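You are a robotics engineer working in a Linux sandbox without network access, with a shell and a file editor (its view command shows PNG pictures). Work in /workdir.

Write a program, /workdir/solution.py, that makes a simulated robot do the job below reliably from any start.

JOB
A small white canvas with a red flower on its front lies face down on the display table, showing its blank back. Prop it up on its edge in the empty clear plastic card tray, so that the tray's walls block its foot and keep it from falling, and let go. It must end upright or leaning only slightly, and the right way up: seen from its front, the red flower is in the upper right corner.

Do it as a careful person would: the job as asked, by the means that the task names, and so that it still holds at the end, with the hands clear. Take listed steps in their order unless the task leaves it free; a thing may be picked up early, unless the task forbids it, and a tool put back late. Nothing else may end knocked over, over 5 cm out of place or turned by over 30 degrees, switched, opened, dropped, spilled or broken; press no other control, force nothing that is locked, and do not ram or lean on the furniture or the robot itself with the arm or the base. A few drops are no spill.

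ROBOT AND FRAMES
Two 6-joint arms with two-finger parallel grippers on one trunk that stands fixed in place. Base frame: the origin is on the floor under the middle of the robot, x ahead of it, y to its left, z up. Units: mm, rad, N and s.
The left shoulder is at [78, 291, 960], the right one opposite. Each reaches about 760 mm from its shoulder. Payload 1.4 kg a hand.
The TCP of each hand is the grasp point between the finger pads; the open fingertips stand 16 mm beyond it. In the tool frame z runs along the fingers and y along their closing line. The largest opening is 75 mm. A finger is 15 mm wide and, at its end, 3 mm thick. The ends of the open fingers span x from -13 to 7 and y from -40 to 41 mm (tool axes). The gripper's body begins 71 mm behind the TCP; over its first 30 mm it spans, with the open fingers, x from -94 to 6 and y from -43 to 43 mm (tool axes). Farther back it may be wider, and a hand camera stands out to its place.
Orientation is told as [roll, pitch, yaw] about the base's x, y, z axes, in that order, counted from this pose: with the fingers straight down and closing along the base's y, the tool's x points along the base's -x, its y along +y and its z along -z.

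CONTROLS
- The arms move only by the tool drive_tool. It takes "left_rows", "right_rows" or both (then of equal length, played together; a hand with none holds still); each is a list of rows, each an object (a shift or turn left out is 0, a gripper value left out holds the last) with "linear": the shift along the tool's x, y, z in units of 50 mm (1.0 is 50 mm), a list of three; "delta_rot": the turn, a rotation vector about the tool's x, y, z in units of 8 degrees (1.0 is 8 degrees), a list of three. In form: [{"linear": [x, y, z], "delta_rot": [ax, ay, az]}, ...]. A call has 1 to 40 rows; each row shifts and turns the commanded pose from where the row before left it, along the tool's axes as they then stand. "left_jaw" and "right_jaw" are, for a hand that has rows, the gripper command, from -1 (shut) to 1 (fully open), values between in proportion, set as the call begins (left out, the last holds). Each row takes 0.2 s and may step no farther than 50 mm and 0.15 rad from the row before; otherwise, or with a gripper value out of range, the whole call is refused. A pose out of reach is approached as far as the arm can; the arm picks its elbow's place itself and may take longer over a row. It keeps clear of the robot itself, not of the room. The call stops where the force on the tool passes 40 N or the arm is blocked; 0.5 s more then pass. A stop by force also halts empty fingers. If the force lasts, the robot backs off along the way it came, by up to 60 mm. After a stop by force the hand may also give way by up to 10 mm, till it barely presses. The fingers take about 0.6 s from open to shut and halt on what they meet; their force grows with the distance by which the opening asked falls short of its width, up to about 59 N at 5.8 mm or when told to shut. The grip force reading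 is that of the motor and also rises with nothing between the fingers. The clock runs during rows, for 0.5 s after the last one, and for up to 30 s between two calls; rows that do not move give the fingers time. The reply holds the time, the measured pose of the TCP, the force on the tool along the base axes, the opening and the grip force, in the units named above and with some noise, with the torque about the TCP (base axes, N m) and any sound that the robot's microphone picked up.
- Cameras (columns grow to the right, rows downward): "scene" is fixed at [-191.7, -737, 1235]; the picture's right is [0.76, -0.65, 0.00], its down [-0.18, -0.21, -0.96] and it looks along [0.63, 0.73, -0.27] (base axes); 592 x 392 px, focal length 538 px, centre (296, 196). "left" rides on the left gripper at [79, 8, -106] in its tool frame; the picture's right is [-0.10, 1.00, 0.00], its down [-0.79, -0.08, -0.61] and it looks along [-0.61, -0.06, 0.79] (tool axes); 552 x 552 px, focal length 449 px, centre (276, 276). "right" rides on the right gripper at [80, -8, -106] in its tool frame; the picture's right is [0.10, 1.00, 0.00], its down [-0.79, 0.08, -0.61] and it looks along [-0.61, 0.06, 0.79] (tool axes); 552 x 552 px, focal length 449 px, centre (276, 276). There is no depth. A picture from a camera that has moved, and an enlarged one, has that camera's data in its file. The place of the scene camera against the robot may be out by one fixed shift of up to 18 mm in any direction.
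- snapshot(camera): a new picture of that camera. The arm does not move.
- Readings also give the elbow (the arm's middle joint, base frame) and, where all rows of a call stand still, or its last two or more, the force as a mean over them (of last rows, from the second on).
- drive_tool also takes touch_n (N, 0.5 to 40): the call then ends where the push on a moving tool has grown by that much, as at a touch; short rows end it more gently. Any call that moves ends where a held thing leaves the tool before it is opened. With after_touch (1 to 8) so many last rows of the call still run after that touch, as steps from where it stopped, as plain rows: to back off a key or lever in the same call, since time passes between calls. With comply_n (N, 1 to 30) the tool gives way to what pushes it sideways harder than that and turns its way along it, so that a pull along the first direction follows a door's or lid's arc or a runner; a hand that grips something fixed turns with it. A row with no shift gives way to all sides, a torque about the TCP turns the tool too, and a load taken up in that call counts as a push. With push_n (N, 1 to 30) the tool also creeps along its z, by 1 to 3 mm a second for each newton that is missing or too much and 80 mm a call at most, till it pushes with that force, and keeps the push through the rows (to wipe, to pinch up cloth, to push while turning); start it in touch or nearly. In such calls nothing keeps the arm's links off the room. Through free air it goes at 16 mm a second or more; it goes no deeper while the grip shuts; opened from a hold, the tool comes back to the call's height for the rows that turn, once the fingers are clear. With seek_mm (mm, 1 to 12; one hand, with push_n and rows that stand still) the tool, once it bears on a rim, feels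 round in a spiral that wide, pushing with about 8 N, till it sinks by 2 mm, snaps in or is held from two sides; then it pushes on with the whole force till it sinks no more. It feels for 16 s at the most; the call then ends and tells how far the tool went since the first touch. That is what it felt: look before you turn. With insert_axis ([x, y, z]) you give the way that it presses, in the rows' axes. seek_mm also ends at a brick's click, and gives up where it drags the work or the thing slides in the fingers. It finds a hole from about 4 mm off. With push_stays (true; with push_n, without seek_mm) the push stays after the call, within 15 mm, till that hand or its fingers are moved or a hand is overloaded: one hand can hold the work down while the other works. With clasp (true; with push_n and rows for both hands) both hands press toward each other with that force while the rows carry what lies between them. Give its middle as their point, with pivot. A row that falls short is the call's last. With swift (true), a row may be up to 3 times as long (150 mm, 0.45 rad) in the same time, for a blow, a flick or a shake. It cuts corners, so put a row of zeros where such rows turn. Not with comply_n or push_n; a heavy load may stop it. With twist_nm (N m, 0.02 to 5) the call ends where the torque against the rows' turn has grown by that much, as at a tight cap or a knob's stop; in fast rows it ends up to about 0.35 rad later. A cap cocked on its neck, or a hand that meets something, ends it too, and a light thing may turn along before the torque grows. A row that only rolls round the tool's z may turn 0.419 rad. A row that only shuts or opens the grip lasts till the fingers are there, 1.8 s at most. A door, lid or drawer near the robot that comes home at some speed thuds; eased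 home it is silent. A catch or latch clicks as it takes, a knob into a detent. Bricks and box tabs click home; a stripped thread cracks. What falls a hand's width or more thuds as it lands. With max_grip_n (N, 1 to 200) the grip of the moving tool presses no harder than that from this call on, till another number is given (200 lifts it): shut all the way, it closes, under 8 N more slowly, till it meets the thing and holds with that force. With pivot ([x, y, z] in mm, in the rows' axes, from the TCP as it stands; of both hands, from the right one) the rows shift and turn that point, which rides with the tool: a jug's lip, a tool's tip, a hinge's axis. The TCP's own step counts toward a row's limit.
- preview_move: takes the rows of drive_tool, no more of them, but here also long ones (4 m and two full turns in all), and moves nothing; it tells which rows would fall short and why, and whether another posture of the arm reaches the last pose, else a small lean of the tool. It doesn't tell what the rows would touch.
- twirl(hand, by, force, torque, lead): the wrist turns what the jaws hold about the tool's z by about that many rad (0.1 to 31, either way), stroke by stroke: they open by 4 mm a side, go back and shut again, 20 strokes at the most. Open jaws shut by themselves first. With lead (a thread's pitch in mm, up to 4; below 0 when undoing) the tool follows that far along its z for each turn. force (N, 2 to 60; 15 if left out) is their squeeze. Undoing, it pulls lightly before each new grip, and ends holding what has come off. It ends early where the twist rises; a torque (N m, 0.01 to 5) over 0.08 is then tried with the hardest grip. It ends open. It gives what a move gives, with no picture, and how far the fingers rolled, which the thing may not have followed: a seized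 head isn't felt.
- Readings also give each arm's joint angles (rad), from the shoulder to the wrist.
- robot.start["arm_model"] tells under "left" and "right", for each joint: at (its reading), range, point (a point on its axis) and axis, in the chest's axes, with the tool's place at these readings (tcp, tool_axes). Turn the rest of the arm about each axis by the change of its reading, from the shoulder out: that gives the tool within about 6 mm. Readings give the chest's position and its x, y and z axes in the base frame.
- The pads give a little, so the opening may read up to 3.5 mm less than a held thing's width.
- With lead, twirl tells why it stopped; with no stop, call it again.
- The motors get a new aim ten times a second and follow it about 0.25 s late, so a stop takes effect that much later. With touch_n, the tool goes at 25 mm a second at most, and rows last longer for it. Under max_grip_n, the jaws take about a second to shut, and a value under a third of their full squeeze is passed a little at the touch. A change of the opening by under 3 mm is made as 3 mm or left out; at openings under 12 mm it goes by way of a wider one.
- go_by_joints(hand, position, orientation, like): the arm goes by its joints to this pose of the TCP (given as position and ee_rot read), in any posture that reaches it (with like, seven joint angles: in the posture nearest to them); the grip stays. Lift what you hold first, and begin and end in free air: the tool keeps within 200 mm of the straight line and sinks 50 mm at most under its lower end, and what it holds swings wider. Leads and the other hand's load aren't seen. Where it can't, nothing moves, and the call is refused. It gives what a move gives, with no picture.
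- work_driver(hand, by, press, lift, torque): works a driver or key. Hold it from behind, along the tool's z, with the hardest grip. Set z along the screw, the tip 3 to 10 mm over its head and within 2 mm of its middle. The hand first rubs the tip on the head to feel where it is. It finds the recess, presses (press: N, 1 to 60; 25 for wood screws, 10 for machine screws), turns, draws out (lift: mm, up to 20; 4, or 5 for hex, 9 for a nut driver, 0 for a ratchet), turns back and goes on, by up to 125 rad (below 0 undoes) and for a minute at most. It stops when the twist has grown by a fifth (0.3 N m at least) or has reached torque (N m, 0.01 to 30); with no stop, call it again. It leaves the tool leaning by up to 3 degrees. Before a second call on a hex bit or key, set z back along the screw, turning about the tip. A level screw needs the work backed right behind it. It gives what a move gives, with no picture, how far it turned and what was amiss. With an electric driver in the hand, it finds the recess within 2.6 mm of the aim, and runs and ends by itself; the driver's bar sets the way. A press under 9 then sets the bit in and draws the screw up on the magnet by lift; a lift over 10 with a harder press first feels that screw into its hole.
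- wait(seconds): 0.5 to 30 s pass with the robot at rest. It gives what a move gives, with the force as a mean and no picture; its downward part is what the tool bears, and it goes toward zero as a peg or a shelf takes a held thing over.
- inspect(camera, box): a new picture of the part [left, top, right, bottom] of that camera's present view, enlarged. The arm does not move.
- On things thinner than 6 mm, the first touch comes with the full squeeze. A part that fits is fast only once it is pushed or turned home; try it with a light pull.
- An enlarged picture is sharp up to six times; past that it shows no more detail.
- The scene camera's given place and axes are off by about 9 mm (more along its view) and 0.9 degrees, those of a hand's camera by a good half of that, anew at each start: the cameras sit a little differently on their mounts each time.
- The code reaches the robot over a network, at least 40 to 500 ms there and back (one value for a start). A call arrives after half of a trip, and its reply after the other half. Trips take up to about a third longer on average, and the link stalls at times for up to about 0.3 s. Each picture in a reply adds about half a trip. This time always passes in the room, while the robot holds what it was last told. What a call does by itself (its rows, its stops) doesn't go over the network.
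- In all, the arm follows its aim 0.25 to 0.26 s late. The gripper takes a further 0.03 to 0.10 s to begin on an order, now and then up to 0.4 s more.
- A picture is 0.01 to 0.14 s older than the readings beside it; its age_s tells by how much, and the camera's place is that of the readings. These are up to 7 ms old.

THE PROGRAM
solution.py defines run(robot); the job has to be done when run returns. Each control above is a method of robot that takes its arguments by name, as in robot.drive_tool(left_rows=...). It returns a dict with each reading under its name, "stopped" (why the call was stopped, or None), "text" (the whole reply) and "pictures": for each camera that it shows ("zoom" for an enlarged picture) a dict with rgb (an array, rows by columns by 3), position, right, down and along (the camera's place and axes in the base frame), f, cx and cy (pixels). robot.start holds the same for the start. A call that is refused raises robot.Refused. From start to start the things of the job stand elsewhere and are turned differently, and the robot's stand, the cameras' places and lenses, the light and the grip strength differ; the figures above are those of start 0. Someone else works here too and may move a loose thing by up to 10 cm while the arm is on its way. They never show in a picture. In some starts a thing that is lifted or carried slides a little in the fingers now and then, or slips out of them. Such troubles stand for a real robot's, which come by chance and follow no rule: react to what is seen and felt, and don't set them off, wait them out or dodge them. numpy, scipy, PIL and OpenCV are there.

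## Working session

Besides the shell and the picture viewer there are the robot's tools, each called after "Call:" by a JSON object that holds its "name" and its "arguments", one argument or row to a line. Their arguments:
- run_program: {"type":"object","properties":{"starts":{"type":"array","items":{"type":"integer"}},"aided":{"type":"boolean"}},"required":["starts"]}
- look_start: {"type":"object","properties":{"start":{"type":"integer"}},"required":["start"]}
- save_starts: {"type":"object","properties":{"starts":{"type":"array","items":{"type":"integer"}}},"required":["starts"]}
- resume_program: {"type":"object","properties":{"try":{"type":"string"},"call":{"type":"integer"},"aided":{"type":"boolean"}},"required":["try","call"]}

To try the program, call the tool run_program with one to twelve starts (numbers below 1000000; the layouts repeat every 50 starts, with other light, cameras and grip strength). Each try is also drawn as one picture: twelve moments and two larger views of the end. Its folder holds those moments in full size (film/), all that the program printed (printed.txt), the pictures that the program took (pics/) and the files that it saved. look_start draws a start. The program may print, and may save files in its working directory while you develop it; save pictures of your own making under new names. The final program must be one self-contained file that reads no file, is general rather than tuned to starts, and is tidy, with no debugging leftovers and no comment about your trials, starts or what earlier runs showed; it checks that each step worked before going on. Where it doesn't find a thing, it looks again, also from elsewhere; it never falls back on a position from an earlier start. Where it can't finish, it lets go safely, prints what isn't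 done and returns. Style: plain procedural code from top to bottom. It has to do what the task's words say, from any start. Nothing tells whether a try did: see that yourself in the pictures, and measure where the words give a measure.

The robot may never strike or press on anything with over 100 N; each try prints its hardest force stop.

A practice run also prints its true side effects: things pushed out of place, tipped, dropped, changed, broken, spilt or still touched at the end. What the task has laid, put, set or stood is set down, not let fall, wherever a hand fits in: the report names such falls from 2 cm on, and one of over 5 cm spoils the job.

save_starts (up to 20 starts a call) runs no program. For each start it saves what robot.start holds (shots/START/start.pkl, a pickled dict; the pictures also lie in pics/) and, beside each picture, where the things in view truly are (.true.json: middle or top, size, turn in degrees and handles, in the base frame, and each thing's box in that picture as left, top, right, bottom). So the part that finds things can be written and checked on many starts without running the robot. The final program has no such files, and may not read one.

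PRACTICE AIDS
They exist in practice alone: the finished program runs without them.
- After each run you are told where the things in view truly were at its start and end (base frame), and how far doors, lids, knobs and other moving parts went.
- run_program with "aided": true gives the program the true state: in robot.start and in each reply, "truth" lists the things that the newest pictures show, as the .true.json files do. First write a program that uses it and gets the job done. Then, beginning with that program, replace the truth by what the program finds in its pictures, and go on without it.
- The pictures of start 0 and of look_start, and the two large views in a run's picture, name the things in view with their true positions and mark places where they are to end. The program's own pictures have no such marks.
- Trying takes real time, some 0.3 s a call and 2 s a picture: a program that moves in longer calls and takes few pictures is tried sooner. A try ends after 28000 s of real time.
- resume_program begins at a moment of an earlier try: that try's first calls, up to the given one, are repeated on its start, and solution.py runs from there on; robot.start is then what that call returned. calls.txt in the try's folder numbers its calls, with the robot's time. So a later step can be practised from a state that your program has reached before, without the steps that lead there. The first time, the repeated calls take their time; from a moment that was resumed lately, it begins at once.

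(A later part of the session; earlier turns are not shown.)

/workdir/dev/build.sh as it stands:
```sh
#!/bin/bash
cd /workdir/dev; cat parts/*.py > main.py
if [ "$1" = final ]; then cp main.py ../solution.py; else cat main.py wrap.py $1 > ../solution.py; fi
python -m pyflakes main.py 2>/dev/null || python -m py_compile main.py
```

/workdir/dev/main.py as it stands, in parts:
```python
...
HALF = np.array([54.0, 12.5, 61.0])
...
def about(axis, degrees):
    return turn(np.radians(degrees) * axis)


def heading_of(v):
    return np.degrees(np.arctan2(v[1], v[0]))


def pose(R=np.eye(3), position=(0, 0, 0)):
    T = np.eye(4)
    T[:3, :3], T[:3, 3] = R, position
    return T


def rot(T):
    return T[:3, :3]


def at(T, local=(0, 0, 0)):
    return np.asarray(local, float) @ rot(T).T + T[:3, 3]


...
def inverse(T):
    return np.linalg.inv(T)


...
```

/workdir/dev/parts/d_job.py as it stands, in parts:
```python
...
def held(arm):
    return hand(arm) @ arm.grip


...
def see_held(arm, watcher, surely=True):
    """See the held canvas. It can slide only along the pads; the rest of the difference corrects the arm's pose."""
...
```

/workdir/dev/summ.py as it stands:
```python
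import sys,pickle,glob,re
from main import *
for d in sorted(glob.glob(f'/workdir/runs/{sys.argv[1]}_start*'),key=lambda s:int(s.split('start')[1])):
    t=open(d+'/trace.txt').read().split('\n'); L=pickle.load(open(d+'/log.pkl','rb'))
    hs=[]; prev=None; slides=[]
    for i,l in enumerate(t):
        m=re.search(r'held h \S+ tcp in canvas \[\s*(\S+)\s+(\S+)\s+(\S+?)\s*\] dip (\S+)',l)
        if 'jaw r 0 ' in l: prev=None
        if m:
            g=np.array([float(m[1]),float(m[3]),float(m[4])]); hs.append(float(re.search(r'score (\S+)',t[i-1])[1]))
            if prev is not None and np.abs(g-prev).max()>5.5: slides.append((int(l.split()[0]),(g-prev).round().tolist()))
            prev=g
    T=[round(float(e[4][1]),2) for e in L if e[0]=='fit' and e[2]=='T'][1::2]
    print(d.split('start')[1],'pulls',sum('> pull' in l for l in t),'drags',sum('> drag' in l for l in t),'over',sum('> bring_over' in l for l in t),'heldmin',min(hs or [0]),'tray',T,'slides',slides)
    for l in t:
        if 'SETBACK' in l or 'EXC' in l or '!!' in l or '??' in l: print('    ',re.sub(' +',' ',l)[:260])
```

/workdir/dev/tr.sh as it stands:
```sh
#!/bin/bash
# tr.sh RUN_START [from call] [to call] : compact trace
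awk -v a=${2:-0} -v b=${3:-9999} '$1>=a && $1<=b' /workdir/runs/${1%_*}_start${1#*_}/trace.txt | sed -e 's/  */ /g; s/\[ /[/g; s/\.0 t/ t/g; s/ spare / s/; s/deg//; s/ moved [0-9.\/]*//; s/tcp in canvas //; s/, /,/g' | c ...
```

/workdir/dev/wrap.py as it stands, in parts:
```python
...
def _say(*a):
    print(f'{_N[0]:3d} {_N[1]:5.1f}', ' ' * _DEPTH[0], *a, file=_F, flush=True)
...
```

```bash
cd /workdir/dev; ./tr.sh 038_125 50 140 | cut -c1-200
```

```text
 50 108.3 FIT C [613.8 71.1 752.2 hx-1.2 upy- t0.1] score 2.00 | C=[621,82,752] y-178 t90 T=[751,-10,785] y1 t0
 51 113.5 go r [518.7 94.3 752.5] err [-0.8 0.1 0.3] 0.2 s14 w75.0 C=[621,82,752] y-178 t90
 52 114.7 jaw r 60 -> 60.0 C=[621,82,752] y-178 t90
 53 116.4 go r [553.6 96.6 752.5] err [-0.7 -0.2 0.4] 0.2 s9 w60.0 C=[621,82,752] y-178 t90
 54 117.6 jaw r 37 -> 37.1 C=[621,82,752] y-178 t90
 55 119.1 go r [573.6 98. 752.5] err [-0.4 -1.9 0.6] 0.4 s4 w37.1 C=[621,82,752] y-178 t90
 56 120.5 jaw r 0 -> 24.5 C=[621,82,753] y-179 t90
 57 121.5 > stand_up
 58 127.4 go r [601.1 76.6 859.1] err [-0.7 -0.8 -5.1] 0.6 s19 w24.5 C=[645,83,829] y-179 t1
 59 127.4 FIT C [635.6 73.7 830.1 hx-1.6 upz+ t0.7] score 1.75 | C=[645,83,829] y-179 t1 T=[751,-10,785] y1 t0
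 59 127.4 FIT C [635.6 73.8 830.1 hx-1.7 upz+ t0.7] score 1.76 | C=[645,83,829] y-179 t1 T=[751,-10,785] y1 t0
 59 127.4 held h 28.6 [-35.4 -0. 23.6] dip -5.1 corr [-0.6 0. -1.5] [-3.4 -9.2 -3.6]
 59 127.4 flower [635.6 73.8 830.1 hx-1.7 upz+ t0.6]
 59 127.4 > stand_on_spot
 60 130.8 go r [607. 76.5 836.6] err [0.7 -0.1 2.7] 0.4 s17 w24.5 C=[653,85,816] y-179 t0
 61 130.8 FIT C [643.8 73.7 816.9 hx-0.8 upz+ t0.0] score 1.79 | C=[653,85,816] y-179 t0 T=[751,-10,785] y1 t0
 61 130.8 held h 15.6 [-36. -0. 22.7] dip -5.0 corr [-0.8 -0. -1.1] [-3.5 -11.5 -3.6]
 61 130.8 > set_down
 62 133.4 go r [606.4 76.5 819.7] err [0.2 1.3 5.4] 0.6 s16 w24.5 C=[654,85,801] y-179 t1
 63 133.4 FIT C [645.3 75.0 802.6 hx-2.8 upz+ t0.0] score 1.85 | C=[654,85,801] y-179 t1 T=[751,-10,785] y1 t0
 63 133.4 held h 1.4 [-38.8 -0. 22.4] dip -5.6 corr [-0.8 0. -2.9] [-3.5 -12.5 -3.6]
 63 133.4 > shift_grip
 64 136.4 jaw r 52 -> 51.5 C=[654,85,801] y-179 t0
 65 139.2 go r [639.3 75.2 830. ] err [0.8 -0.2 3.5] 0.3 s7 w51.5 C=[654,85,801] y-179 t0
 66 141.1 jaw r 0 -> 24.5 C=[654,85,801] y-179 t1
 67 142.1 > set_into_tray
 68 143.6 go r [640. 75.1 858.5] err [-1.6 0.3 -5.8] 0.7 s7 w24.5 C=[653,84,821] y-179 t0
 69 143.6 FIT C [643.7 73.6 822.6 hx-1.7 upz+ t0.0] score 1.86 | C=[653,84,821] y-179 t0 T=[751,-10,785] y1 t0
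 69 143.6 held h 21.5 [-5.4 -0.1 30.1] dip 20.3 corr [-0.4 0. -1.9] [-3.6 -14.3 -3.6]
 70 146.0 go r [639.9 75.1 886.1] err [-0. 0.3 1.2] 0.4 s4 w24.5 C=[655,85,857] y-180 t1
 71 146.0 FIT C [645.6 75.1 858.4 hx-2.6 upz+ t0.0] score 1.78 | C=[655,85,857] y-180 t1 T=[751,-10,785] y1 t0
 71 146.0 held h 57 [-5.5 -0.1 28.9] dip 20.7 corr [-0.9 0. -2. ] [-3.6 -14.4 -3.6]
 72 149.1 go r [620.1 76. 953. ] err [1.2 0.5 -3.3] 0.6 s13 w24.5 C=[643,88,922] y-180 t11
 73 149.1 FIT C [633.0 77.8 923.2 hx-2.5 upz+ t11.2] score 1.80 | C=[643,88,922] y-180 t11 T=[751,-10,785] y1 t0
 73 149.1 held h 112.8 [-6.3 -0.1 28.3] dip 20.5 corr [-1.3 0. -1.9] [-3.5 -12.5 -3.6]
 73 149.1 > bring_over_tray
 73 149.1 > plan_placing
 73 149.1 chose (0,-4,3,0)
 74 153.4 go r [617.3 -43.2 952.9] err [0.5 -0.5 0.4] 0.3 s28 w24.5 C=[636,-30,927] y-177 t13
 75 153.4 FIT C [624.2 -46.8 925.8 hx5.2 upz+ t13.6] score 1.77 | C=[636,-30,927] y-177 t13 T=[751,-10,785] y1 t0
 75 153.4 held h 113.5 [-0.2 -0.1 27.9] dip 21.3 corr [-0.9 -0.4 3. ] [-3.3 -18.5 -4. ]
 76 153.4 > find_tray
 76 153.4 FIT T [733.2 -16.4 744.6 hx-1.9 upz+ t0.3] score 0.62 | C=[636,-30,927] y-177 t13 T=[751,-10,785] y1 t0
 77 153.4 FIT T [737.5 -26.3 740.5 hx-2.0 upz+ t0.1] score 1.04 | C=[636,-30,927] y-177 t13 T=[751,-10,785] y1 t0
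 77 153.4 > plan_placing
 77 153.4 chose (0,-8,9,0)
 78 158.4 go r [626.9 -65.4 953.9] err [0.1 0. 0.1] 0.3 s28 w24.5 C=[644,-43,928] y-177 t14
 79 158.4 FIT C [632.2 -62.3 926.8 hx7.7 upz+ t14.8] score 1.80 | C=[644,-43,928] y-177 t14 T=[751,-10,785] y1 t0
 79 158.4 held h 114.5 [0.4 -0.1 27.8] dip 21.5 corr [-0.6 -0.7 5.4] [-3.1 -20.2 -4.3]
 80 160.9 go r [627.1 -61.6 914.9] err [-0.8 0.3 1.1] 0.4 s28 w24.5 C=[644,-41,892] y-179 t13
 81 164.1 go r [729.8 -48.5 910.9] err [-0.5 -0.5 -0.2] 0.4 s11 w24.5 C=[746,-26,886] y-179 t13
 82 164.1 FIT C [733.4 -44.4 885.9 hx-0.3 upz+ t13.4] score 1.82 | C=[746,-26,886] y-179 t13 T=[751,-10,785] y1 t0
 82 164.1 held h 74.9 [0.5 -0.1 25.5] dip 21.2 corr [-0.5 0.2 -0.7] [-3.2 -19.4 -4.1]
 83 166.4 go r [730.3 -48.1 908.7] err [-1. -0.2 -6. ] 0.6 s13 w24.5 C=[745,-25,875] y-173 t13
 84 167.6 go r [730.3 -48.1 908.7] err [0.1 0.5 -1.3] 0.1 s13 w24.5 C=[747,-25,880] y-173 t14
 85 167.6 FIT C [731.7 -39.3 881.7 hx3.5 upz+ t14.4] score 1.96 | C=[747,-25,880] y-173 t14 T=[751,-10,785] y1 t0
 85 167.6 held h 70.3 [3. -0.1 26.5] dip 20.7 corr [0.5 0.6 -2.3] [-3.7 -15.5 -3.6]
 86 169.6 go r [732.6 -48. 910.2] err [-0.5 1. -0.9] 0.2 s13 w24.5 C=[749,-28,882] y-171 t14
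 87 169.6 FIT C [733.4 -41.3 883.9 hx4.4 upz+ t14.6] score 1.95 | C=[749,-28,882] y-171 t14 T=[751,-10,785] y1 t0
 87 169.6 held h 72.3 [3.2 -0.1 25.9] dip 20.3 corr [1.8 0.9 -2.9] [-3.8 -14.3 -3.4]
 88 175.9 go r [734.6 -42.6 861.7] err [6.2 2.2 23.6] 3.4 s6 w24.5 C=[754,-23,859] y-169 t8
 89 175.9 FIT C [738.8 -35.9 861.3 hx6.0 upz+ t9.8] score 1.94 | C=[754,-23,859] y-169 t8 T=[746,-11,785] y-1 t0
 89 175.9 held h 56.1 [2.9 -0.1 24.3] dip 20.4 corr [2.4 1.1 -3.7] [-3.9 -13.7 -3.3]
 89 175.9 > bring_over_tray
 89 175.9 > plan_placing
 89 175.9 chose (0,-8,6,0)
 90 181.7 go r [628.4 -60.4 951.1] err [0.1 0.8 0. ] 0.3 s29 w24.5 C=[648,-45,925] y-172 t14
 91 181.7 FIT C [631.8 -53.1 927.0 hx2.4 upz+ t14.6] score 1.90 | C=[648,-45,925] y-172 t14 T=[746,-11,785] y-1 t0
 91 181.7 held h 114.7 [1.7 -0.1 25. ] dip 20.6 corr [2.4 1.1 -3.9] [-4.1 -11. -2.9]
 92 181.7 > find_tray
 92 181.7 FIT T [729.6 -18.3 744.0 hx-3.4 upz+ t0.3] score 0.67 | C=[648,-45,925] y-172 t14 T=[746,-11,785] y-1 t0
 93 181.7 FIT T [732.9 -25.6 740.9 hx-3.4 upz+ t0.1] score 1.07 | C=[648,-45,925] y-172 t14 T=[746,-11,785] y-1 t0
 93 181.7 > plan_placing
 93 181.7 chose (0,-8,0,0)
 94 185.6 go r [624.3 -48.5 951.5] err [-0.4 -0.1 0.3] 0.1 s28 w24.5 C=[645,-38,927] y-180 t14
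 95 185.6 FIT C [628.4 -45.4 929.2 hx-4.0 upz+ t14.8] score 1.86 | C=[645,-38,927] y-180 t14 T=[746,-11,785] y-1 t0
 95 185.6 held h 116.7 [0.8 -0.1 23.3] dip 21.1 corr [2.1 1. -2.9] [-4.1 -10.7 -2.9]
 96 188.2 go r [623.9 -44.4 910.6] err [0.4 -0.1 2. ] 0.4 s28 w24.5 C=[645,-36,888] y179 t14
 97 190.8 go r [722.5 -50. 906.6] err [-0.3 -0.3 1.5] 0.3 s14 w24.5 C=[742,-40,883] y179 t14
 98 190.8 FIT C [724.3 -48.7 886.6 hx-5.7 upz+ t14.4] score 1.95 | C=[742,-40,883] y179 t14 T=[746,-11,785] y-1 t0
 98 190.8 held h 75 [2.3 -0.1 21.5] dip 20.4 corr [3.1 1.1 -3.6] [-4.2 -12.5 -3.1]
 99 192.8 go r [724.4 -49.9 905.2] err [0.7 1.3 4.1] 0.7 s13 w24.5 C=[746,-38,883] y180 t14
100 194.0 go r [724.4 -49.9 905.2] err [1. -1. -0.3] 0.4 s13 w24.5 C=[746,-38,880] y180 t14
101 194.0 FIT C [727.8 -47.5 883.4 hx-5.5 upz+ t14.5] score 1.95 | C=[746,-38,880] y180 t14 T=[746,-11,785] y-1 t0
101 194.0 held h 71.7 [2.2 -0.1 21.8] dip 20.1 corr [3.8 1. -3.7] [-4.2 -12.4 -3.1]
102 200.3 go r [726. -44.9 857.7] err [7.4 3. 26.7] 3.8 s7 w24.5 C=[750,-29,858] y-179 t8
103 200.3 FIT C [732.1 -37.5 861.9 hx-4.2 upz+ t9.9] score 1.87 | C=[750,-29,858] y-179 t8 T=[742,-12,785] y-2 t0
103 200.3 held h 56.5 [3. -0.1 22.7] dip 20.1 corr [3.9 1.1 -4.1] [-4.1 -11.9 -3. ]
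103 200.3 > bring_over_tray
103 200.3 > plan_placing
103 200.3 chose (0,-8,0,0)
104 205.3 go r [626. -48.3 949.6] err [0.2 1.1 -2.1] 0.5 s27 w24.5 C=[648,-37,922] y-179 t14
105 205.3 FIT C [631.1 -42.9 924.1 hx-3.8 upz+ t14.2] score 1.95 | C=[648,-37,922] y-179 t14 T=[742,-12,785] y-2 t0
105 205.3 held h 111.8 [0.6 -0.1 24.3] dip 20.7 corr [3.2 1. -3.1] [-4.1 -10.3 -2.8]
106 205.3 > find_tray
106 205.3 FIT T [728.8 -25.7 741.1 hx-4.8 upz+ t0.5] score 0.71 | C=[648,-37,922] y-179 t14 T=[742,-12,785] y-2 t0
107 205.3 FIT T [726.7 -22.1 742.7 hx-4.9 upz+ t0.4] score 1.12 | C=[648,-37,922] y-179 t14 T=[742,-12,785] y-2 t0
107 205.3 > plan_placing
107 205.3 chose (0,-4,3,0)
108 209.0 go r [624.3 -34.4 950.4] err [-0.5 1.2 1.9] 0.5 s26 w24.5 C=[645,-26,927] y-178 t13
109 209.0 FIT C [629.0 -32.2 929.7 hx-2.5 upz+ t13.2] score 1.82 | C=[645,-26,927] y-178 t13 T=[742,-12,785] y-2 t0
109 209.0 held h 117.6 [-0.1 -0.1 23.2] dip 20.8 corr [3.8 1. -3.2] [-4.1 -11.1 -2.9]
110 211.7 go r [623.9 -32.4 910.2] err [0.7 -1. 0.2] 0.2 s27 w24.5 C=[645,-26,884] y-178 t13
111 214.3 go r [716.3 -35.3 906.2] err [-0.3 -0.3 1. ] 0.3 s13 w24.5 C=[736,-26,881] y-178 t13
112 214.3 FIT C [720.4 -37.7 883.5 hx-2.6 upz+ t11.9] score 1.81 | C=[736,-26,881] y-178 t13 T=[742,-12,785] y-2 t0
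112 214.3 held h 72.2 [0.3 -0.1 23.9] dip 20.5 corr [3. 1. -3.1] [-4.2 -14.5 -3.1]
113 216.4 go r [716.5 -35.3 907. ] err [0. 1.4 -0.5] 0.2 s13 w24.5 C=[738,-23,880] y-178 t13
114 216.4 FIT C [722.0 -34.5 883.9 hx-3.0 upz+ t12.5] score 1.81 | C=[738,-23,880] y-178 t13 T=[742,-12,785] y-2 t0
114 216.4 held h 72.3 [-0.7 -0.1 23.1] dip 20.4 corr [3.6 1. -3.6] [-4.3 -16.8 -3.3]
115 222.8 go r [717.4 -32.8 858.8] err [6.7 2.8 26.3] 3.6 s7 w24.5 C=[740,-13,858] y-178 t5
116 222.8 FIT C [726.7 -27.8 858.7 hx-0.8 upz+ t5.0] score 1.86 | C=[740,-13,858] y-178 t5 T=[733,-13,785] y-3 t0
116 222.8 held h 53.1 [-0.5 -0.1 26.6] dip 21.4 corr [1.3 0.9 -2.1] [-4.3 -16.2 -3.3]
116 222.8 > bring_over_tray
116 222.8 > plan_placing
116 222.8 chose (0,-8,0,0)
117 227.9 go r [621.7 -42.7 952.6] err [0.3 0.1 -2. ] 0.3 s26 w24.5 C=[643,-27,924] y177 t14
118 227.9 FIT C [627.9 -36.3 925.7 hx-5.9 upz+ t14.1] score 1.94 | C=[643,-27,924] y177 t14 T=[733,-13,785] y-3 t0
118 227.9 held h 113.8 [0.1 -0.1 26.1] dip 21.5 corr [1.3 0.9 -1.7] [-4. -13. -2.8]
119 227.9 > find_tray
119 227.9 FIT T [720.3 -27.1 740.8 hx-5.5 upz+ t0.5] score 0.74 | C=[643,-27,924] y177 t14 T=[733,-13,785] y-3 t0
120 227.9 FIT T [719.6 -25.5 741.5 hx-5.7 upz+ t0.3] score 1.26 | C=[643,-27,924] y177 t14 T=[733,-13,785] y-3 t0
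120 227.9 > plan_placing
120 227.9 chose (0,-4,0,0)
121 231.4 go r [623.1 -33.3 952.1] err [0.4 0.5 4.4] 0.7 s25 w24.5 C=[645,-23,931] y176 t13
122 232.6 go r [623.1 -33.3 952.1] err [-0.5 0.5 -1. ] 0.6 s25 w24.5 C=[644,-22,926] y177 t12
123 232.6 FIT C [628.1 -29.2 928.8 hx-6.6 upz+ t12.3] score 1.94 | C=[644,-22,926] y177 t12 T=[733,-13,785] y-3 t0
123 232.6 held h 117.3 [-0.4 -0.1 23. ] dip 21.5 corr [2.5 0.8 -2. ] [-3.8 -10.8 -2.7]
124 235.3 go r [623.5 -31.2 910. ] err [0. -0.1 0.7] 0.4 s26 w24.5 C=[645,-24,885] y177 t13
125 237.9 go r [708.1 -39.4 906. ] err [-0.5 -0.8 0.2] 0.1 s14 w24.5 C=[727,-31,880] y177 t12
126 237.9 FIT C [712.5 -43.3 881.6 hx-6.3 upz+ t12.2] score 1.80 | C=[727,-31,880] y177 t12 T=[733,-13,785] y-3 t0
126 237.9 held h 70.1 [0.1 -0.1 24.8] dip 21.7 corr [0.6 1. -2.3] [-4.1 -14.3 -2.9]
127 240.0 go r [708.3 -39.6 907.8] err [-0.2 0. -1.4] 0.2 s14 w24.5 C=[728,-27,879] y177 t12
128 240.0 FIT C [714.0 -40.6 880.1 hx-5.6 upz+ t12.5] score 1.78 | C=[728,-27,879] y177 t12 T=[733,-13,785] y-3 t0
128 240.0 held h 68.4 [-0.2 -0.1 26.9] dip 21.9 corr [-0.1 1. -2. ] [-4.3 -16.3 -3.1]
129 242.2 go r [707.5 -39.6 909.8] err [-0.4 0.2 -2.1] 0.5 s13 w24.5 C=[728,-26,880] y177 t12
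130 242.2 FIT C [713.9 -40.4 881.0 hx-6.2 upz+ t11.9] score 1.82 | C=[728,-26,880] y177 t12 T=[733,-13,785] y-3 t0
130 242.2 held h 69.8 [-1.4 -0.1 27.3] dip 21.8 corr [-0.1 1. -1.9] [-4.5 -18.4 -3.3]
131 248.3 go r [709. -37.3 863. ] err [-0.4 0.5 0.3] 0.2 s7 w24.5 C=[723,-19,834] y177 t5
132 248.3 FIT C [709.6 -33.1 835.0 hx-5.7 upz+ t4.3] score 1.95 | C=[723,-19,834] y177 t5 T=[724,-13,785] y-4 t0
132 248.3 held h 32.9 [-0.7 -0.1 28.5] dip 21.8 corr [0.8 0.9 -2.1] [-4.4 -17.1 -3.1]
133 250.9 go r [715.8 -36.5 844.1] err [1.1 0.4 3.1] 0.5 s5 w24.5 C=[731,-19,818] y178 t4
134 250.9 FIT C [717.8 -33.2 818.5 hx-5.3 upz+ t3.9] score 1.92 | C=[731,-19,818] y178 t4 T=[728,-14,785] y-3 t0
134 250.9 held h 16.3 [-0.5 -0.1 28.9] dip 21.8 corr [1. 0.9 -1.9] [-4.3 -16.5 -3.1]
134 250.9 > set_down
135 253.6 go r [716. -36.6 829. ] err [1.3 3.7 4.4] 0.9 s5 w24.5 C=[733,-18,805] y177 t4
136 253.6 FIT C [719.5 -32.1 805.7 hx-6.0 upz+ t3.9] score 1.93 | C=[733,-18,805] y177 t4 T=[730,-14,785] y-2 t0
136 253.6 held h 3.4 [-1.8 -0.1 27.7] dip 21.8 corr [1. 1. -2.5] [-4.5 -17.7 -3.2]
136 253.6 > release
137 256.9 jaw r 42 -> 41.5 C=[733,-14,804] y177 t0
138 259.9 go r [661. -33.6 894.7] err [0.5 0.3 -3. ] 0.2 s17 w41.5 C=[732,-12,804] y180 t0
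139 261.6 go r [591. -33.6 929.7] err [0.8 0.4 -1. ] 0.2 s25 w41.5 C=[732,-12,804] y180 t0
140 265.4 go r [380. -350. 1000.] err [0.2 -0.6 2.5] 0.4 s28 w41.5 C=[732,-12,804] y180 t0
140 265.4 > check_result
```

```bash
cd /workdir/dev; python show.py 038_125 T77 82 87 89 101 103
```

```text
(no output)
```

View /tmp/a.png

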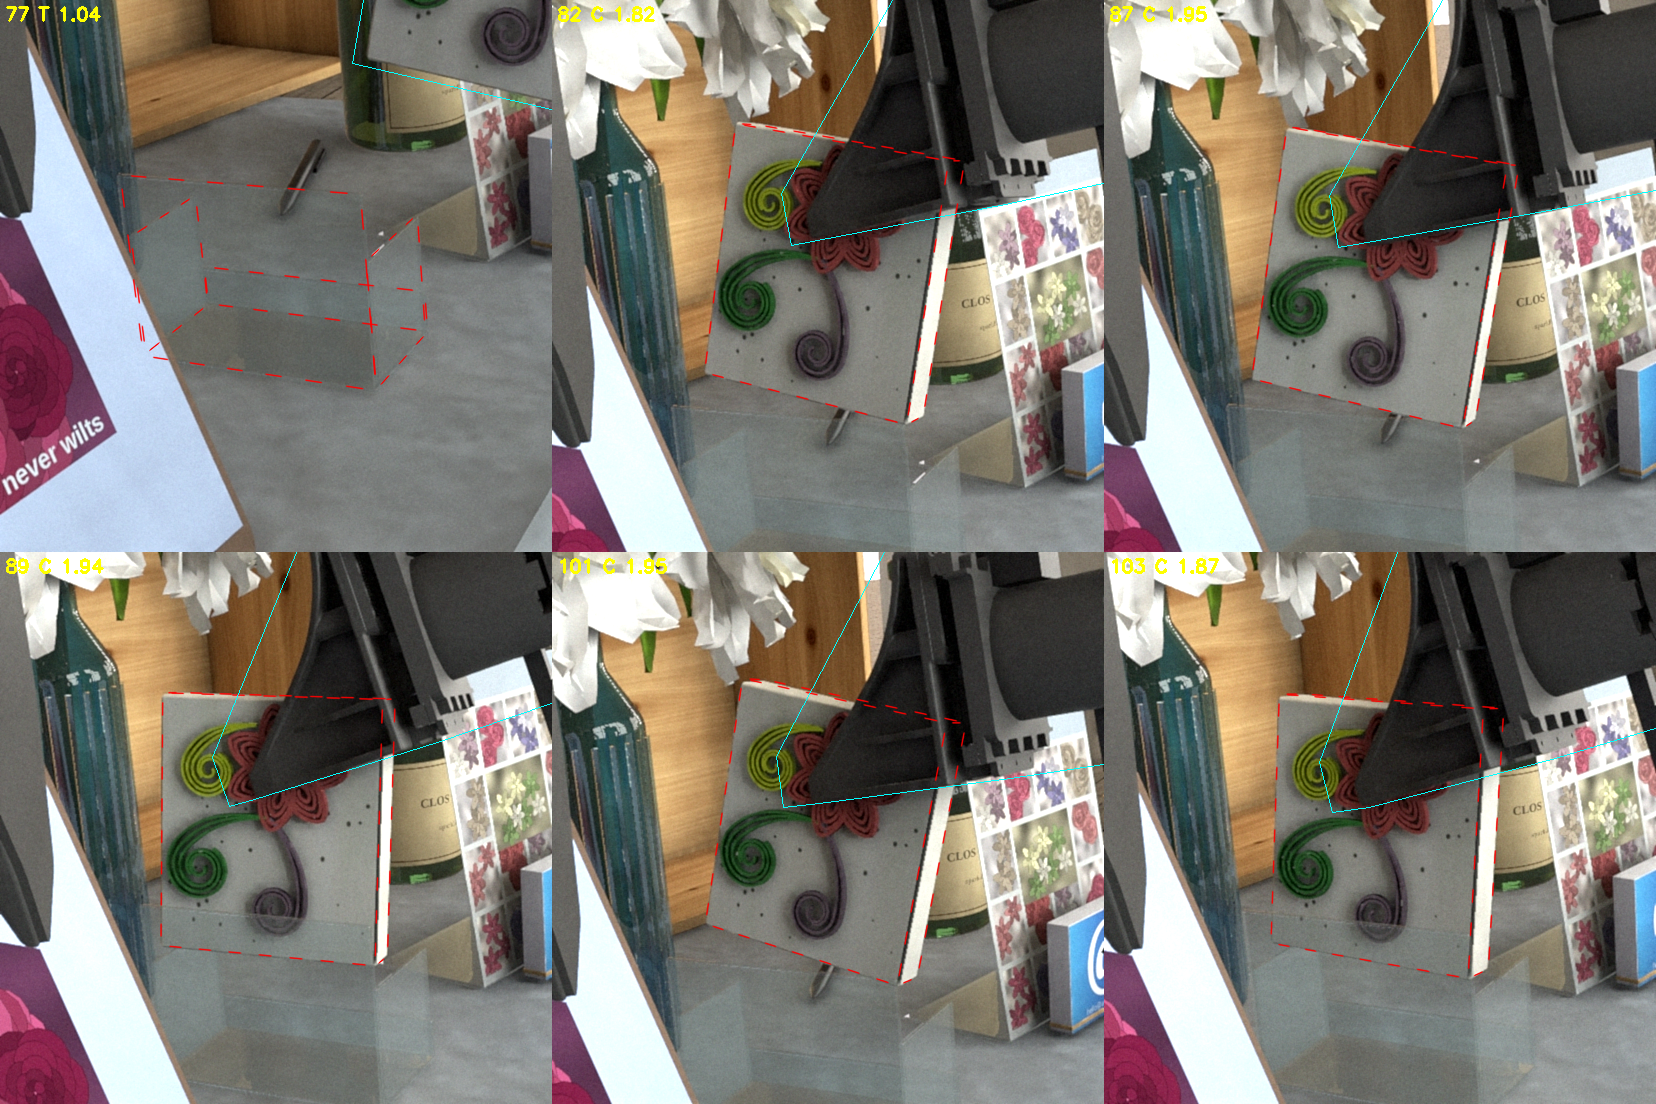

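```bash
cd /workdir/dev; cat > x7.py <<'E'

_carry = carry
_SC = []
_plan = plan_placing
def plan_placing(arm, scene, *a):
    _SC[:] = [scene]
    return _plan(arm, scene, *a)
_W = []
_sw = start_watching
def start_watching(arm, scene):
    _W[:] = [arm]
    return _sw(arm, scene)
def _corners(arm):
    sc = _SC[0]; C = held(arm)
    est = at(inverse(sc.tray) @ C, HALF * [[sc.side, 0, -1], [-sc.side, 0, -1]])
    t = _TR['T']; c = _TR['C']
    yaw = t['yaw']; 
    if abs((yaw - heading_of(rot(sc.tray)[:,0]) + 180) % 360 - 180) > 90: yaw += 180
    TT = pose(about(Z, yaw), [*t['centre'][:2], 740]); CC = pose(rot(C), c['centre'])
    tru = at(inverse(TT) @ CC, HALF * [[sc.side, 0, -1], [-sc.side, 0, -1]])
    _say('CORNERS est', est[0], est[1], 'true', tru[0], tru[1], 'T', t['centre'], t['yaw'])
def carry(arm, *goals, **m):
    if len(goals) == 4 and m.get('pace') == 6:
        _corners(arm)
        for g in goals:
            _carry(arm, g, **m); see_held(arm, _W[0]); _corners(arm)
    else: _carry(arm, *goals, **m)
E
./build.sh x7.py
```

```text
(no output)
```

Call:
{"name": "run_program", "arguments": {
  "starts": [125,133],
  "aided": true
}}

```text
start 125: the program ran to its end; ended at 198 s after 107 calls; force stops 0; side effects: none; picture: runs/039_start125/film.png
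truly, at the start (base frame, mm): red flower canvas middle [642.0, 81.0, 752.0], turned -180.0 degrees; right card tray top [751.0, -10.0, 742.0], turned 1.0 degrees
truly, at the end (base frame, mm): red flower canvas middle [752.0, -8.0, 804.0], turned -169.0 degrees; right card tray top [754.0, -12.0, 742.0], turned 3.0 degrees; workshop flyer pad middle [743.0, 252.0, 887.0], turned -95.0 degrees; clipboard middle [746.0, 252.0, 889.0], turned -95.0 degrees; wire flower middle [680.0, 419.0, 762.0], turned -90.0 degrees; wire flower middle [630.0, 516.0, 771.0], turned -102.0 degrees; clipboard clip middle [788.0, 249.0, 1015.0], turned to -1.1 degrees (shut -3.0, open 25.0); black loop flower middle [664.0, -313.0, 836.0], turned -89.0 degrees; wire easel middle [759.0, 251.0, 834.0], turned -95.0 degrees; potted scarlet roses middle [685.0, 609.0, 813.0], turned -90.0 degrees; small clear bottle middle [684.0, -338.0, 789.0], turned -90.0 degrees; green flower card middle [875.0, 489.0, 1019.0], turned -90.0 degrees; contact card bundle middle [661.0, -189.0, 773.0], turned -104.0 degrees; picture sign middle [714.0, -202.0, 826.0], turned -104.0 degrees; teal flower card middle [899.0, 431.0, 867.0], turned -90.0 degrees; business card stand middle [661.0, -189.0, 760.0], turned -104.0 degrees
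truly, parts that move: clipboard clip turns from -3 (shut) to 25 (open) degrees: -1.1 at the start, -1.1 to -1.1 on the way, -1.1 at the end
Done: the canvas stands upright in the tray.

start 133: the program ran to its end; ended at 331 s after 166 calls; force stops 0; side effects: none; picture: runs/039_start133/film.png
truly, at the start (base frame, mm): red flower canvas middle [642.0, -19.0, 752.0], turned -180.0 degrees; right card tray top [751.0, -110.0, 742.0], turned 1.0 degrees; contact card bundle middle [661.0, -289.0, 773.0], turned -104.0 degrees
truly, at the end (base frame, mm): red flower canvas middle [749.0, -108.0, 804.0], turned 180.0 degrees; right card tray top [747.0, -110.0, 742.0], turned 0.0 degrees; workshop flyer pad middle [743.0, 152.0, 887.0], turned -95.0 degrees; clipboard middle [746.0, 152.0, 889.0], turned -95.0 degrees; clipboard clip middle [788.0, 149.0, 1015.0], turned to -1.1 degrees (shut -3.0, open 25.0); wire flower middle [680.0, 319.0, 762.0], turned -90.0 degrees; wire flower middle [630.0, 416.0, 771.0], turned -102.0 degrees; wire easel middle [759.0, 151.0, 834.0], turned -95.0 degrees; black loop flower middle [664.0, -413.0, 836.0], turned -89.0 degrees; potted scarlet roses middle [685.0, 509.0, 813.0], turned -90.0 degrees; green flower card middle [875.0, 389.0, 1019.0], turned -90.0 degrees; contact card bundle middle [661.0, -289.0, 773.0], turned -104.0 degrees; picture sign middle [714.0, -302.0, 826.0], turned -104.0 degrees; business card stand middle [661.0, -289.0, 760.0], turned -104.0 degrees; pink flower card middle [899.0, 331.0, 1107.0], turned -90.0 degrees; small clear bottle middle [684.0, -438.0, 789.0], turned -90.0 degrees
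truly, parts that move: clipboard clip turns from -3 (shut) to 25 (open) degrees: -1.1 at the start, -1.1 to -1.1 on the way, -1.1 at the end
Setback: the canvas slid in the fingers.
Setback: the tray was not where it had been seen.
Done: the canvas stands upright in the tray.
```

```bash
cd /workdir/dev; python summ.py 039; ./tr.sh 039_125 70 | grep -v FIT\ C | cut -c1-150; ./tr.sh 039_133 60 | grep -E "CORN|FIT T|chose|SETB|> "
```

```text
125 pulls 3 drags 0 over 1 heldmin 1.68 tray [1.12, 1.06, 1.1, 0.57] slides [(72, [6.0, -3.0, 0.0])]
133 pulls 3 drags 0 over 2 heldmin 1.66 tray [1.12, 0.97, 0.87, 0.76, 0.04, 0.41, 1.15, 1.15, 0.68] slides [(69, [-2.0, 19.0, -1.0])]
      96 194.6 SETBACK the tray was not where it had been seen ['do_job', 'place', 'set_into_tray', 'bring_over_tray'] C=[641, -120, 927] y-177.0 t11 T=[751, -110, 785] y1.0 t0
 70 144.8 held h 114.9 [-6.5 -0.1 27.7] dip 20.6 corr [-1.1 0. -1.4] [-3.7 -12.1 -3. ]
 70 144.8 > bring_over_tray
 70 144.8 > plan_placing
 70 144.8 chose (0,-4,6,0)
 71 149.0 go r [618.2 -48.6 952.3] err [-0.6 -1.6 -0.5] 0.3 s29 w24.5 C=[636,-36,928] y-174 t13
 72 149.0 held h 115.4 [-0.1 -0.1 24.8] dip 21.0 corr [-1.4 -0.2 1.3] [-3.4 -16.2 -3.3]
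 73 149.0 > find_tray
 73 149.0 FIT T [732.5 -15.2 744.1 hx-1.9 upz+ t0.5] score 0.63 | C=[636,-36,929] y-174 t13 T=[751,-10,785] y1 t0
 74 149.0 FIT T [738.0 -26.8 739.3 hx-1.6 upz+ t0.1] score 1.10 | C=[636,-36,929] y-174 t13 T=[751,-10,785] y1 t0
 74 149.0 > plan_placing
 74 149.0 chose (0,-8,9,0)
 75 153.8 go r [627.8 -66.1 950.9] err [-0.7 -0.8 0.2] 0.2 s29 w24.5 C=[644,-46,928] y-175 t14
 76 153.8 held h 113.8 [0.4 -0.1 25.6] dip 21.1 corr [-1.5 -0.6 3.3] [-3.2 -17.8 -3.5]
 77 156.2 go r [627.6 -62.4 912.8] err [-0.8 -0.8 0.8] 0.5 s29 w24.5 C=[645,-45,891] y-176 t14
 78 159.5 go r [730.8 -48.7 908.8] err [-0.4 0.8 4.1] 0.5 s12 w24.5 C=[748,-27,889] y-177 t15
 79 160.7 go r [730.8 -48.7 908.8] err [0.4 1.3 1.7] 0.3 s12 w24.5 C=[749,-27,886] y-177 t14
 80 160.7 held h 73.4 [1.1 -0.1 26. ] dip 20.9 corr [-0.8 0.2 -0.8] [-3. -19.2 -3.7]
 81 162.8 go r [731.4 -48.7 909.3] err [-0.5 -0.1 -8. ] 0.8 s13 w24.5 C=[747,-26,877] y-172 t14
 82 163.9 go r [731.4 -48.7 909.3] err [-0.5 -1. -3.7] 0.4 s13 w24.5 C=[748,-27,881] y-173 t14
 83 165.1 go r [731.4 -48.7 909.3] err [0.3 -0.8 -0.7] 0.3 s13 w24.5 C=[748,-26,884] y-172 t14
 84 165.1 held h 71.5 [1.8 -0.1 26.2] dip 20.8 corr [-0.6 0.3 -1.4] [-3.4 -16.7 -3.4]
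 84 165.1 CORNERS est [-44.7 -12.3 73.9] [60.4 0.4 95.5] true [-44.7 -10.3 74. ] [60.9 -2.4 95.6] T [751.0,-10.0,785.0] 1.0
 85 168.0 go r [731.8 -46.2 884.7] err [-0.1 0.8 5.2] 0.4 s13 w24.5 C=[749,-25,868] y-172 t15
 86 168.0 held h 54.8 [0.7 -0.1 23.3] dip 21.1 corr [-0.9 0.3 -1.7] [-3.4 -16.6 -3.4]
 86 168.0 CORNERS est [-42.3 -11.6 57.2] [62.3 1.6 80.6] true [-42.5 -9.8 57.3] [62.7 -1.4 80.7] T [751.0,-10.0,785.0] 1.0
 87 170.6 go r [714.5 -48. 881.6] err [1.7 -0.5 2.9] 0.8 s17 w24.5 C=[734,-31,861] y-172 t15
 88 170.6 held h 48.2 [1.2 -0.1 24.6] dip 20.9 corr [-1.6 0.3 -2.3] [-3.3 -17.3 -3.5]
 88 170.6 CORNERS est [-58.2 -15.6 50.5] [46.6 -3.1 73.5] true [-53.5 -15.4 50.4] [51.7 -5.9 73.5] T [747.0,-11.0,785.0] 0.0
 89 174.1 go r [731.3 -44.4 870.5] err [1.4 0.1 5.7] 0.9 s7 w24.5 C=[744,-24,851] y-169 t10
 90 174.1 held h 47.6 [2. -0.1 26. ] dip 20.9 corr [-0.3 0.4 -2. ] [-3.4 -16.1 -3.3]
 90 174.1 CORNERS est [-61.3 -11.2 50.3] [45.4 6.3 52. ] true [-55. -10.2 50. ] [52.1 4.2 51.6] T [745.0,-11.0,785.0] 0.0
 91 176.6 go r [734. -43.2 861.8] err [-0.3 2.2 3.8] 0.4 s6 w24.5 C=[747,-26,839] y-170 t9
 92 176.6 held h 37.6 [1.7 -0.1 25.8] dip 20.6 corr [1.2 0.8 -3. ] [-3.2 -18. -3.6]
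 92 176.6 CORNERS est [-60.9 -9.8 40.5] [46. 5.5 40.4] true [-52.9 -11.1 38.9] [54.5 1.1 38.8] T [745.0,-11.0,785.0] 0.0
 93 176.6 held h 37.6 [1.7 -0.1 25.6] dip 20.4 corr [1.9 1. -3.5] [-3.2 -17.8 -3.5]
 94 180.1 go r [739.3 -39.4 841.5] err [1. 1.5 3.8] 0.6 s4 w24.5 C=[754,-21,820] y-168 t7
 95 180.1 held h 15.7 [0.9 -0.1 26.3] dip 20.9 corr [0.3 0.6 -2.3] [-3.1 -19. -3.7]
 95 180.1 > set_down
 96 182.6 go r [738.5 -39.6 826.6] err [2.9 2.2 9.8] 1.4 s4 w24.5 C=[754,-19,811] y-169 t9
 97 182.6 held h 6.1 [0.7 -0.1 26.9] dip 21.0 corr [-0.5 0.3 -1.2] [-3. -19.9 -3.9]
 98 184.8 go r [738.3 -39.7 822.2] err [2.5 1.2 9.5] 1.0 s3 w24.5 C=[754,-19,806] y-171 t9
 99 184.8 held h 1.2 [0.5 -0.1 27.3] dip 21.2 corr [-0.6 0.2 -1. ] [-2.9 -20.7 -4. ]
 99 184.8 > release
100 187.1 jaw r 42 -> 41.5 C=[753,-14,805] y-171 t5
101 190.2 go r [686.1 -55.7 891. ] err [0.2 0.9 -1.1] 0.2 s18 w41.5 C=[752,-8,804] y-169 t0
102 192.0 go r [616.1 -55.7 926. ] err [1.2 1.6 1.1] 0.4 s27 w41.5 C=[752,-8,804] y-169 t0
103 195.2 go r [380. -350. 1000.] err [-0.4 -0. -0.4] 0.4 s28 w41.5 C=[752,-8,804] y-169 t0
103 195.2 > check_result
104 195.2 flower [738.5 -22.9 803.4 hx8.4 upz+ t0.0]
105 195.2 > find_tray
105 195.2 FIT T [728.3 -14.6 744.2 hx20.9 upz+ t0.3] score 0.49 | C=[752,-8,804] y-169 t0 T=[754,-12,742] y3 tNone
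106 195.2 FIT T [726.0 -9.0 740.1 hx20.9 upz+ t0.1] score 0.57 | C=[752,-8,804] y-169 t0 T=[754,-12,742] y3 tNone
107 195.2 FIT T [738.1 -23.1 737.4 hx-0.2 upz+ t0.4] score 0.34 | C=[752,-8,804] y-169 t0 T=[754,-12,742] y3 tNone
107 195.2 end cpu 34.416960914 C=[752,-8,804] y-169 t0 T=[754,-12,742] y3 tNone
 60 143.8 > set_into_tray
 62 146.1 > carry_to_spot
 63 150.4 > stand_on_spot
 79 170.7 > set_down
 81 173.6 > shift_grip
 82 176.2 jaw r 52 -> 52.0 C=[652,-10,801] y-179 t0
 84 181.2 jaw r 0 -> 24.5 C=[652,-12,801] y-179 t1
 85 182.4 > set_into_tray
 91 190.5 > bring_over_tray
 91 190.5 > plan_placing
 91 190.5 chose (0,0,0,0)
 94 194.6 > find_tray
 94 194.6 FIT T [747.3 -87.7 748.1 hx2.9 upz+ t0.2] score 0.37 | C=[641,-120,927] y-177 t11 T=[751,-110,785] y1 t0
 95 194.6 FIT T [750.1 -95.9 745.6 hx1.5 upz+ t1.0] score 0.87 | C=[641,-120,927] y-177 t11 T=[751,-110,785] y1 t0
 96 194.6 FIT T [748.6 -88.4 748.9 hx2.8 upz+ t1.6] score 0.80 | C=[641,-120,927] y-177 t11 T=[751,-110,785] y1 t0
 96 194.6 SETBACK the tray was not where it had been seen ['do_job','place','set_into_tray','bring_over_tray'] C=[641,-120,927] y-177 t11 T=[751,-110,785] y1 t0
 96 194.6 > let_go
 96 194.6 > carry_to_spot
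 98 206.0 > release
 99 207.3 jaw r 42 -> 41.6 C=[655,-4,801] y180 t0
102 214.5 jaw r 75 -> 74.5 C=[655,-4,801] y180 t0
103 218.5 > let_go
104 219.7 jaw l 75 -> 74.9 C=[655,-4,801] y180 t0
105 223.0 > do_job
105 223.0 > survey
108 227.2 > find_tray
108 227.2 FIT T [759.7 -117.7 736.8 hx179.6 upz+ t0.8] score 0.76 | C=[655,-4,801] y180 t0 T=[751,-110,785] y1 t0
109 227.2 FIT T [760.2 -118.6 735.7 hx179.1 upz+ t1.1] score 0.96 | C=[655,-4,801] y180 t0 T=[751,-110,785] y1 t0
110 233.8 > start_watching
113 237.2 > find_tray
113 237.2 FIT T [768.3 -135.9 737.8 hx-172.0 upz+ t1.2] score 0.04 | C=[655,-4,801] y180 t0 T=[751,-110,742] y1 tNone
114 237.2 FIT T [854.6 -91.3 739.8 hx33.0 upz+ t0.7] score 0.54 | C=[655,-4,801] y180 t0 T=[751,-110,742] y1 tNone
115 237.2 FIT T [758.3 -112.2 735.5 hx179.8 upz+ t0.8] score 0.41 | C=[655,-4,801] y180 t0 T=[751,-110,742] y1 tNone
115 237.2 > plan_placing
115 237.2 chose (1,0,0,0)
115 237.2 > reach_round
115 237.2 > take_bearings
123 260.3 jaw r 0 -> 24.7 C=[655,-4,801] y180 t0
124 261.5 > set_into_tray
130 269.6 > bring_over_tray
130 269.6 > plan_placing
130 269.6 chose (1,4,0,0)
133 274.1 > find_tray
133 274.1 FIT T [751.1 -101.6 742.9 hx1.6 upz+ t0.9] score 0.77 | C=[642,-125,927] y179 t12 T=[751,-110,785] y1 t0
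134 274.1 FIT T [751.6 -101.7 742.7 hx1.2 upz+ t0.5] score 1.15 | C=[642,-125,927] y179 t12 T=[751,-110,785] y1 t0
134 274.1 > plan_placing
134 274.1 chose (0,0,0,0)
137 279.8 > find_tray
137 279.8 FIT T [751.5 -101.6 743.1 hx1.7 upz+ t0.8] score 0.77 | C=[642,-114,927] y-179 t12 T=[751,-110,785] y1 t0
138 279.8 FIT T [751.1 -100.4 743.4 hx1.1 upz+ t0.5] score 1.15 | C=[642,-114,927] y-179 t12 T=[751,-110,785] y1 t0
138 279.8 > plan_placing
138 279.8 chose (0,0,0,0)
143 290.8 CORNERS est [-44.6 -3.9 68.6] [60.9 -3.1 91.9] true [-48.5 2.9 71.8] [56.9 3.7 95.1] T [751.0,-110.0,785.0] 1.0
145 294.4 CORNERS est [-45.6 -4.3 44.9] [60.1 -3.7 67.3] true [-49.2 1.3 48.1] [56.5 2. 70.5] T [751.0,-110.0,785.0] 1.0
147 297.4 CORNERS est [-60.4 -7.5 43.8] [45.2 -8. 66.7] true [-53.9 -1.7 46.9] [51.7 -2.1 69.8] T [741.0,-111.0,785.0] 1.0
149 301.4 CORNERS est [-62.1 -0.8 41.6] [45.9 0.8 42.4] true [-56.4 7. 44.6] [51.6 8.7 45.4] T [741.0,-111.0,785.0] 1.0
151 304.2 CORNERS est [-60.4 -2.9 33.1] [47.7 -2.2 33.9] true [-54.5 3.9 35.6] [53.6 4.8 36.4] T [741.0,-111.0,785.0] 1.0
154 308.6 > set_down
158 314.4 > release
159 318.0 jaw r 42 -> 41.6 C=[749,-107,804] y-180 t1
162 326.7 > check_result
164 326.7 > find_tray
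164 326.7 FIT T [723.0 -128.9 740.0 hx112.9 upz+ t0.1] score 0.41 | C=[749,-108,804] y180 t0 T=[747,-110,742] y0 tNone
165 326.7 FIT T [720.8 -124.0 739.9 hx113.2 upz+ t0.4] score 0.68 | C=[749,-108,804] y180 t0 T=[747,-110,742] y0 tNone
166 326.7 FIT T [747.2 -93.1 745.9 hx-0.9 upz+ t0.1] score 0.38 | C=[749,-108,804] y180 t0 T=[747,-110,742] y0 tNone
```

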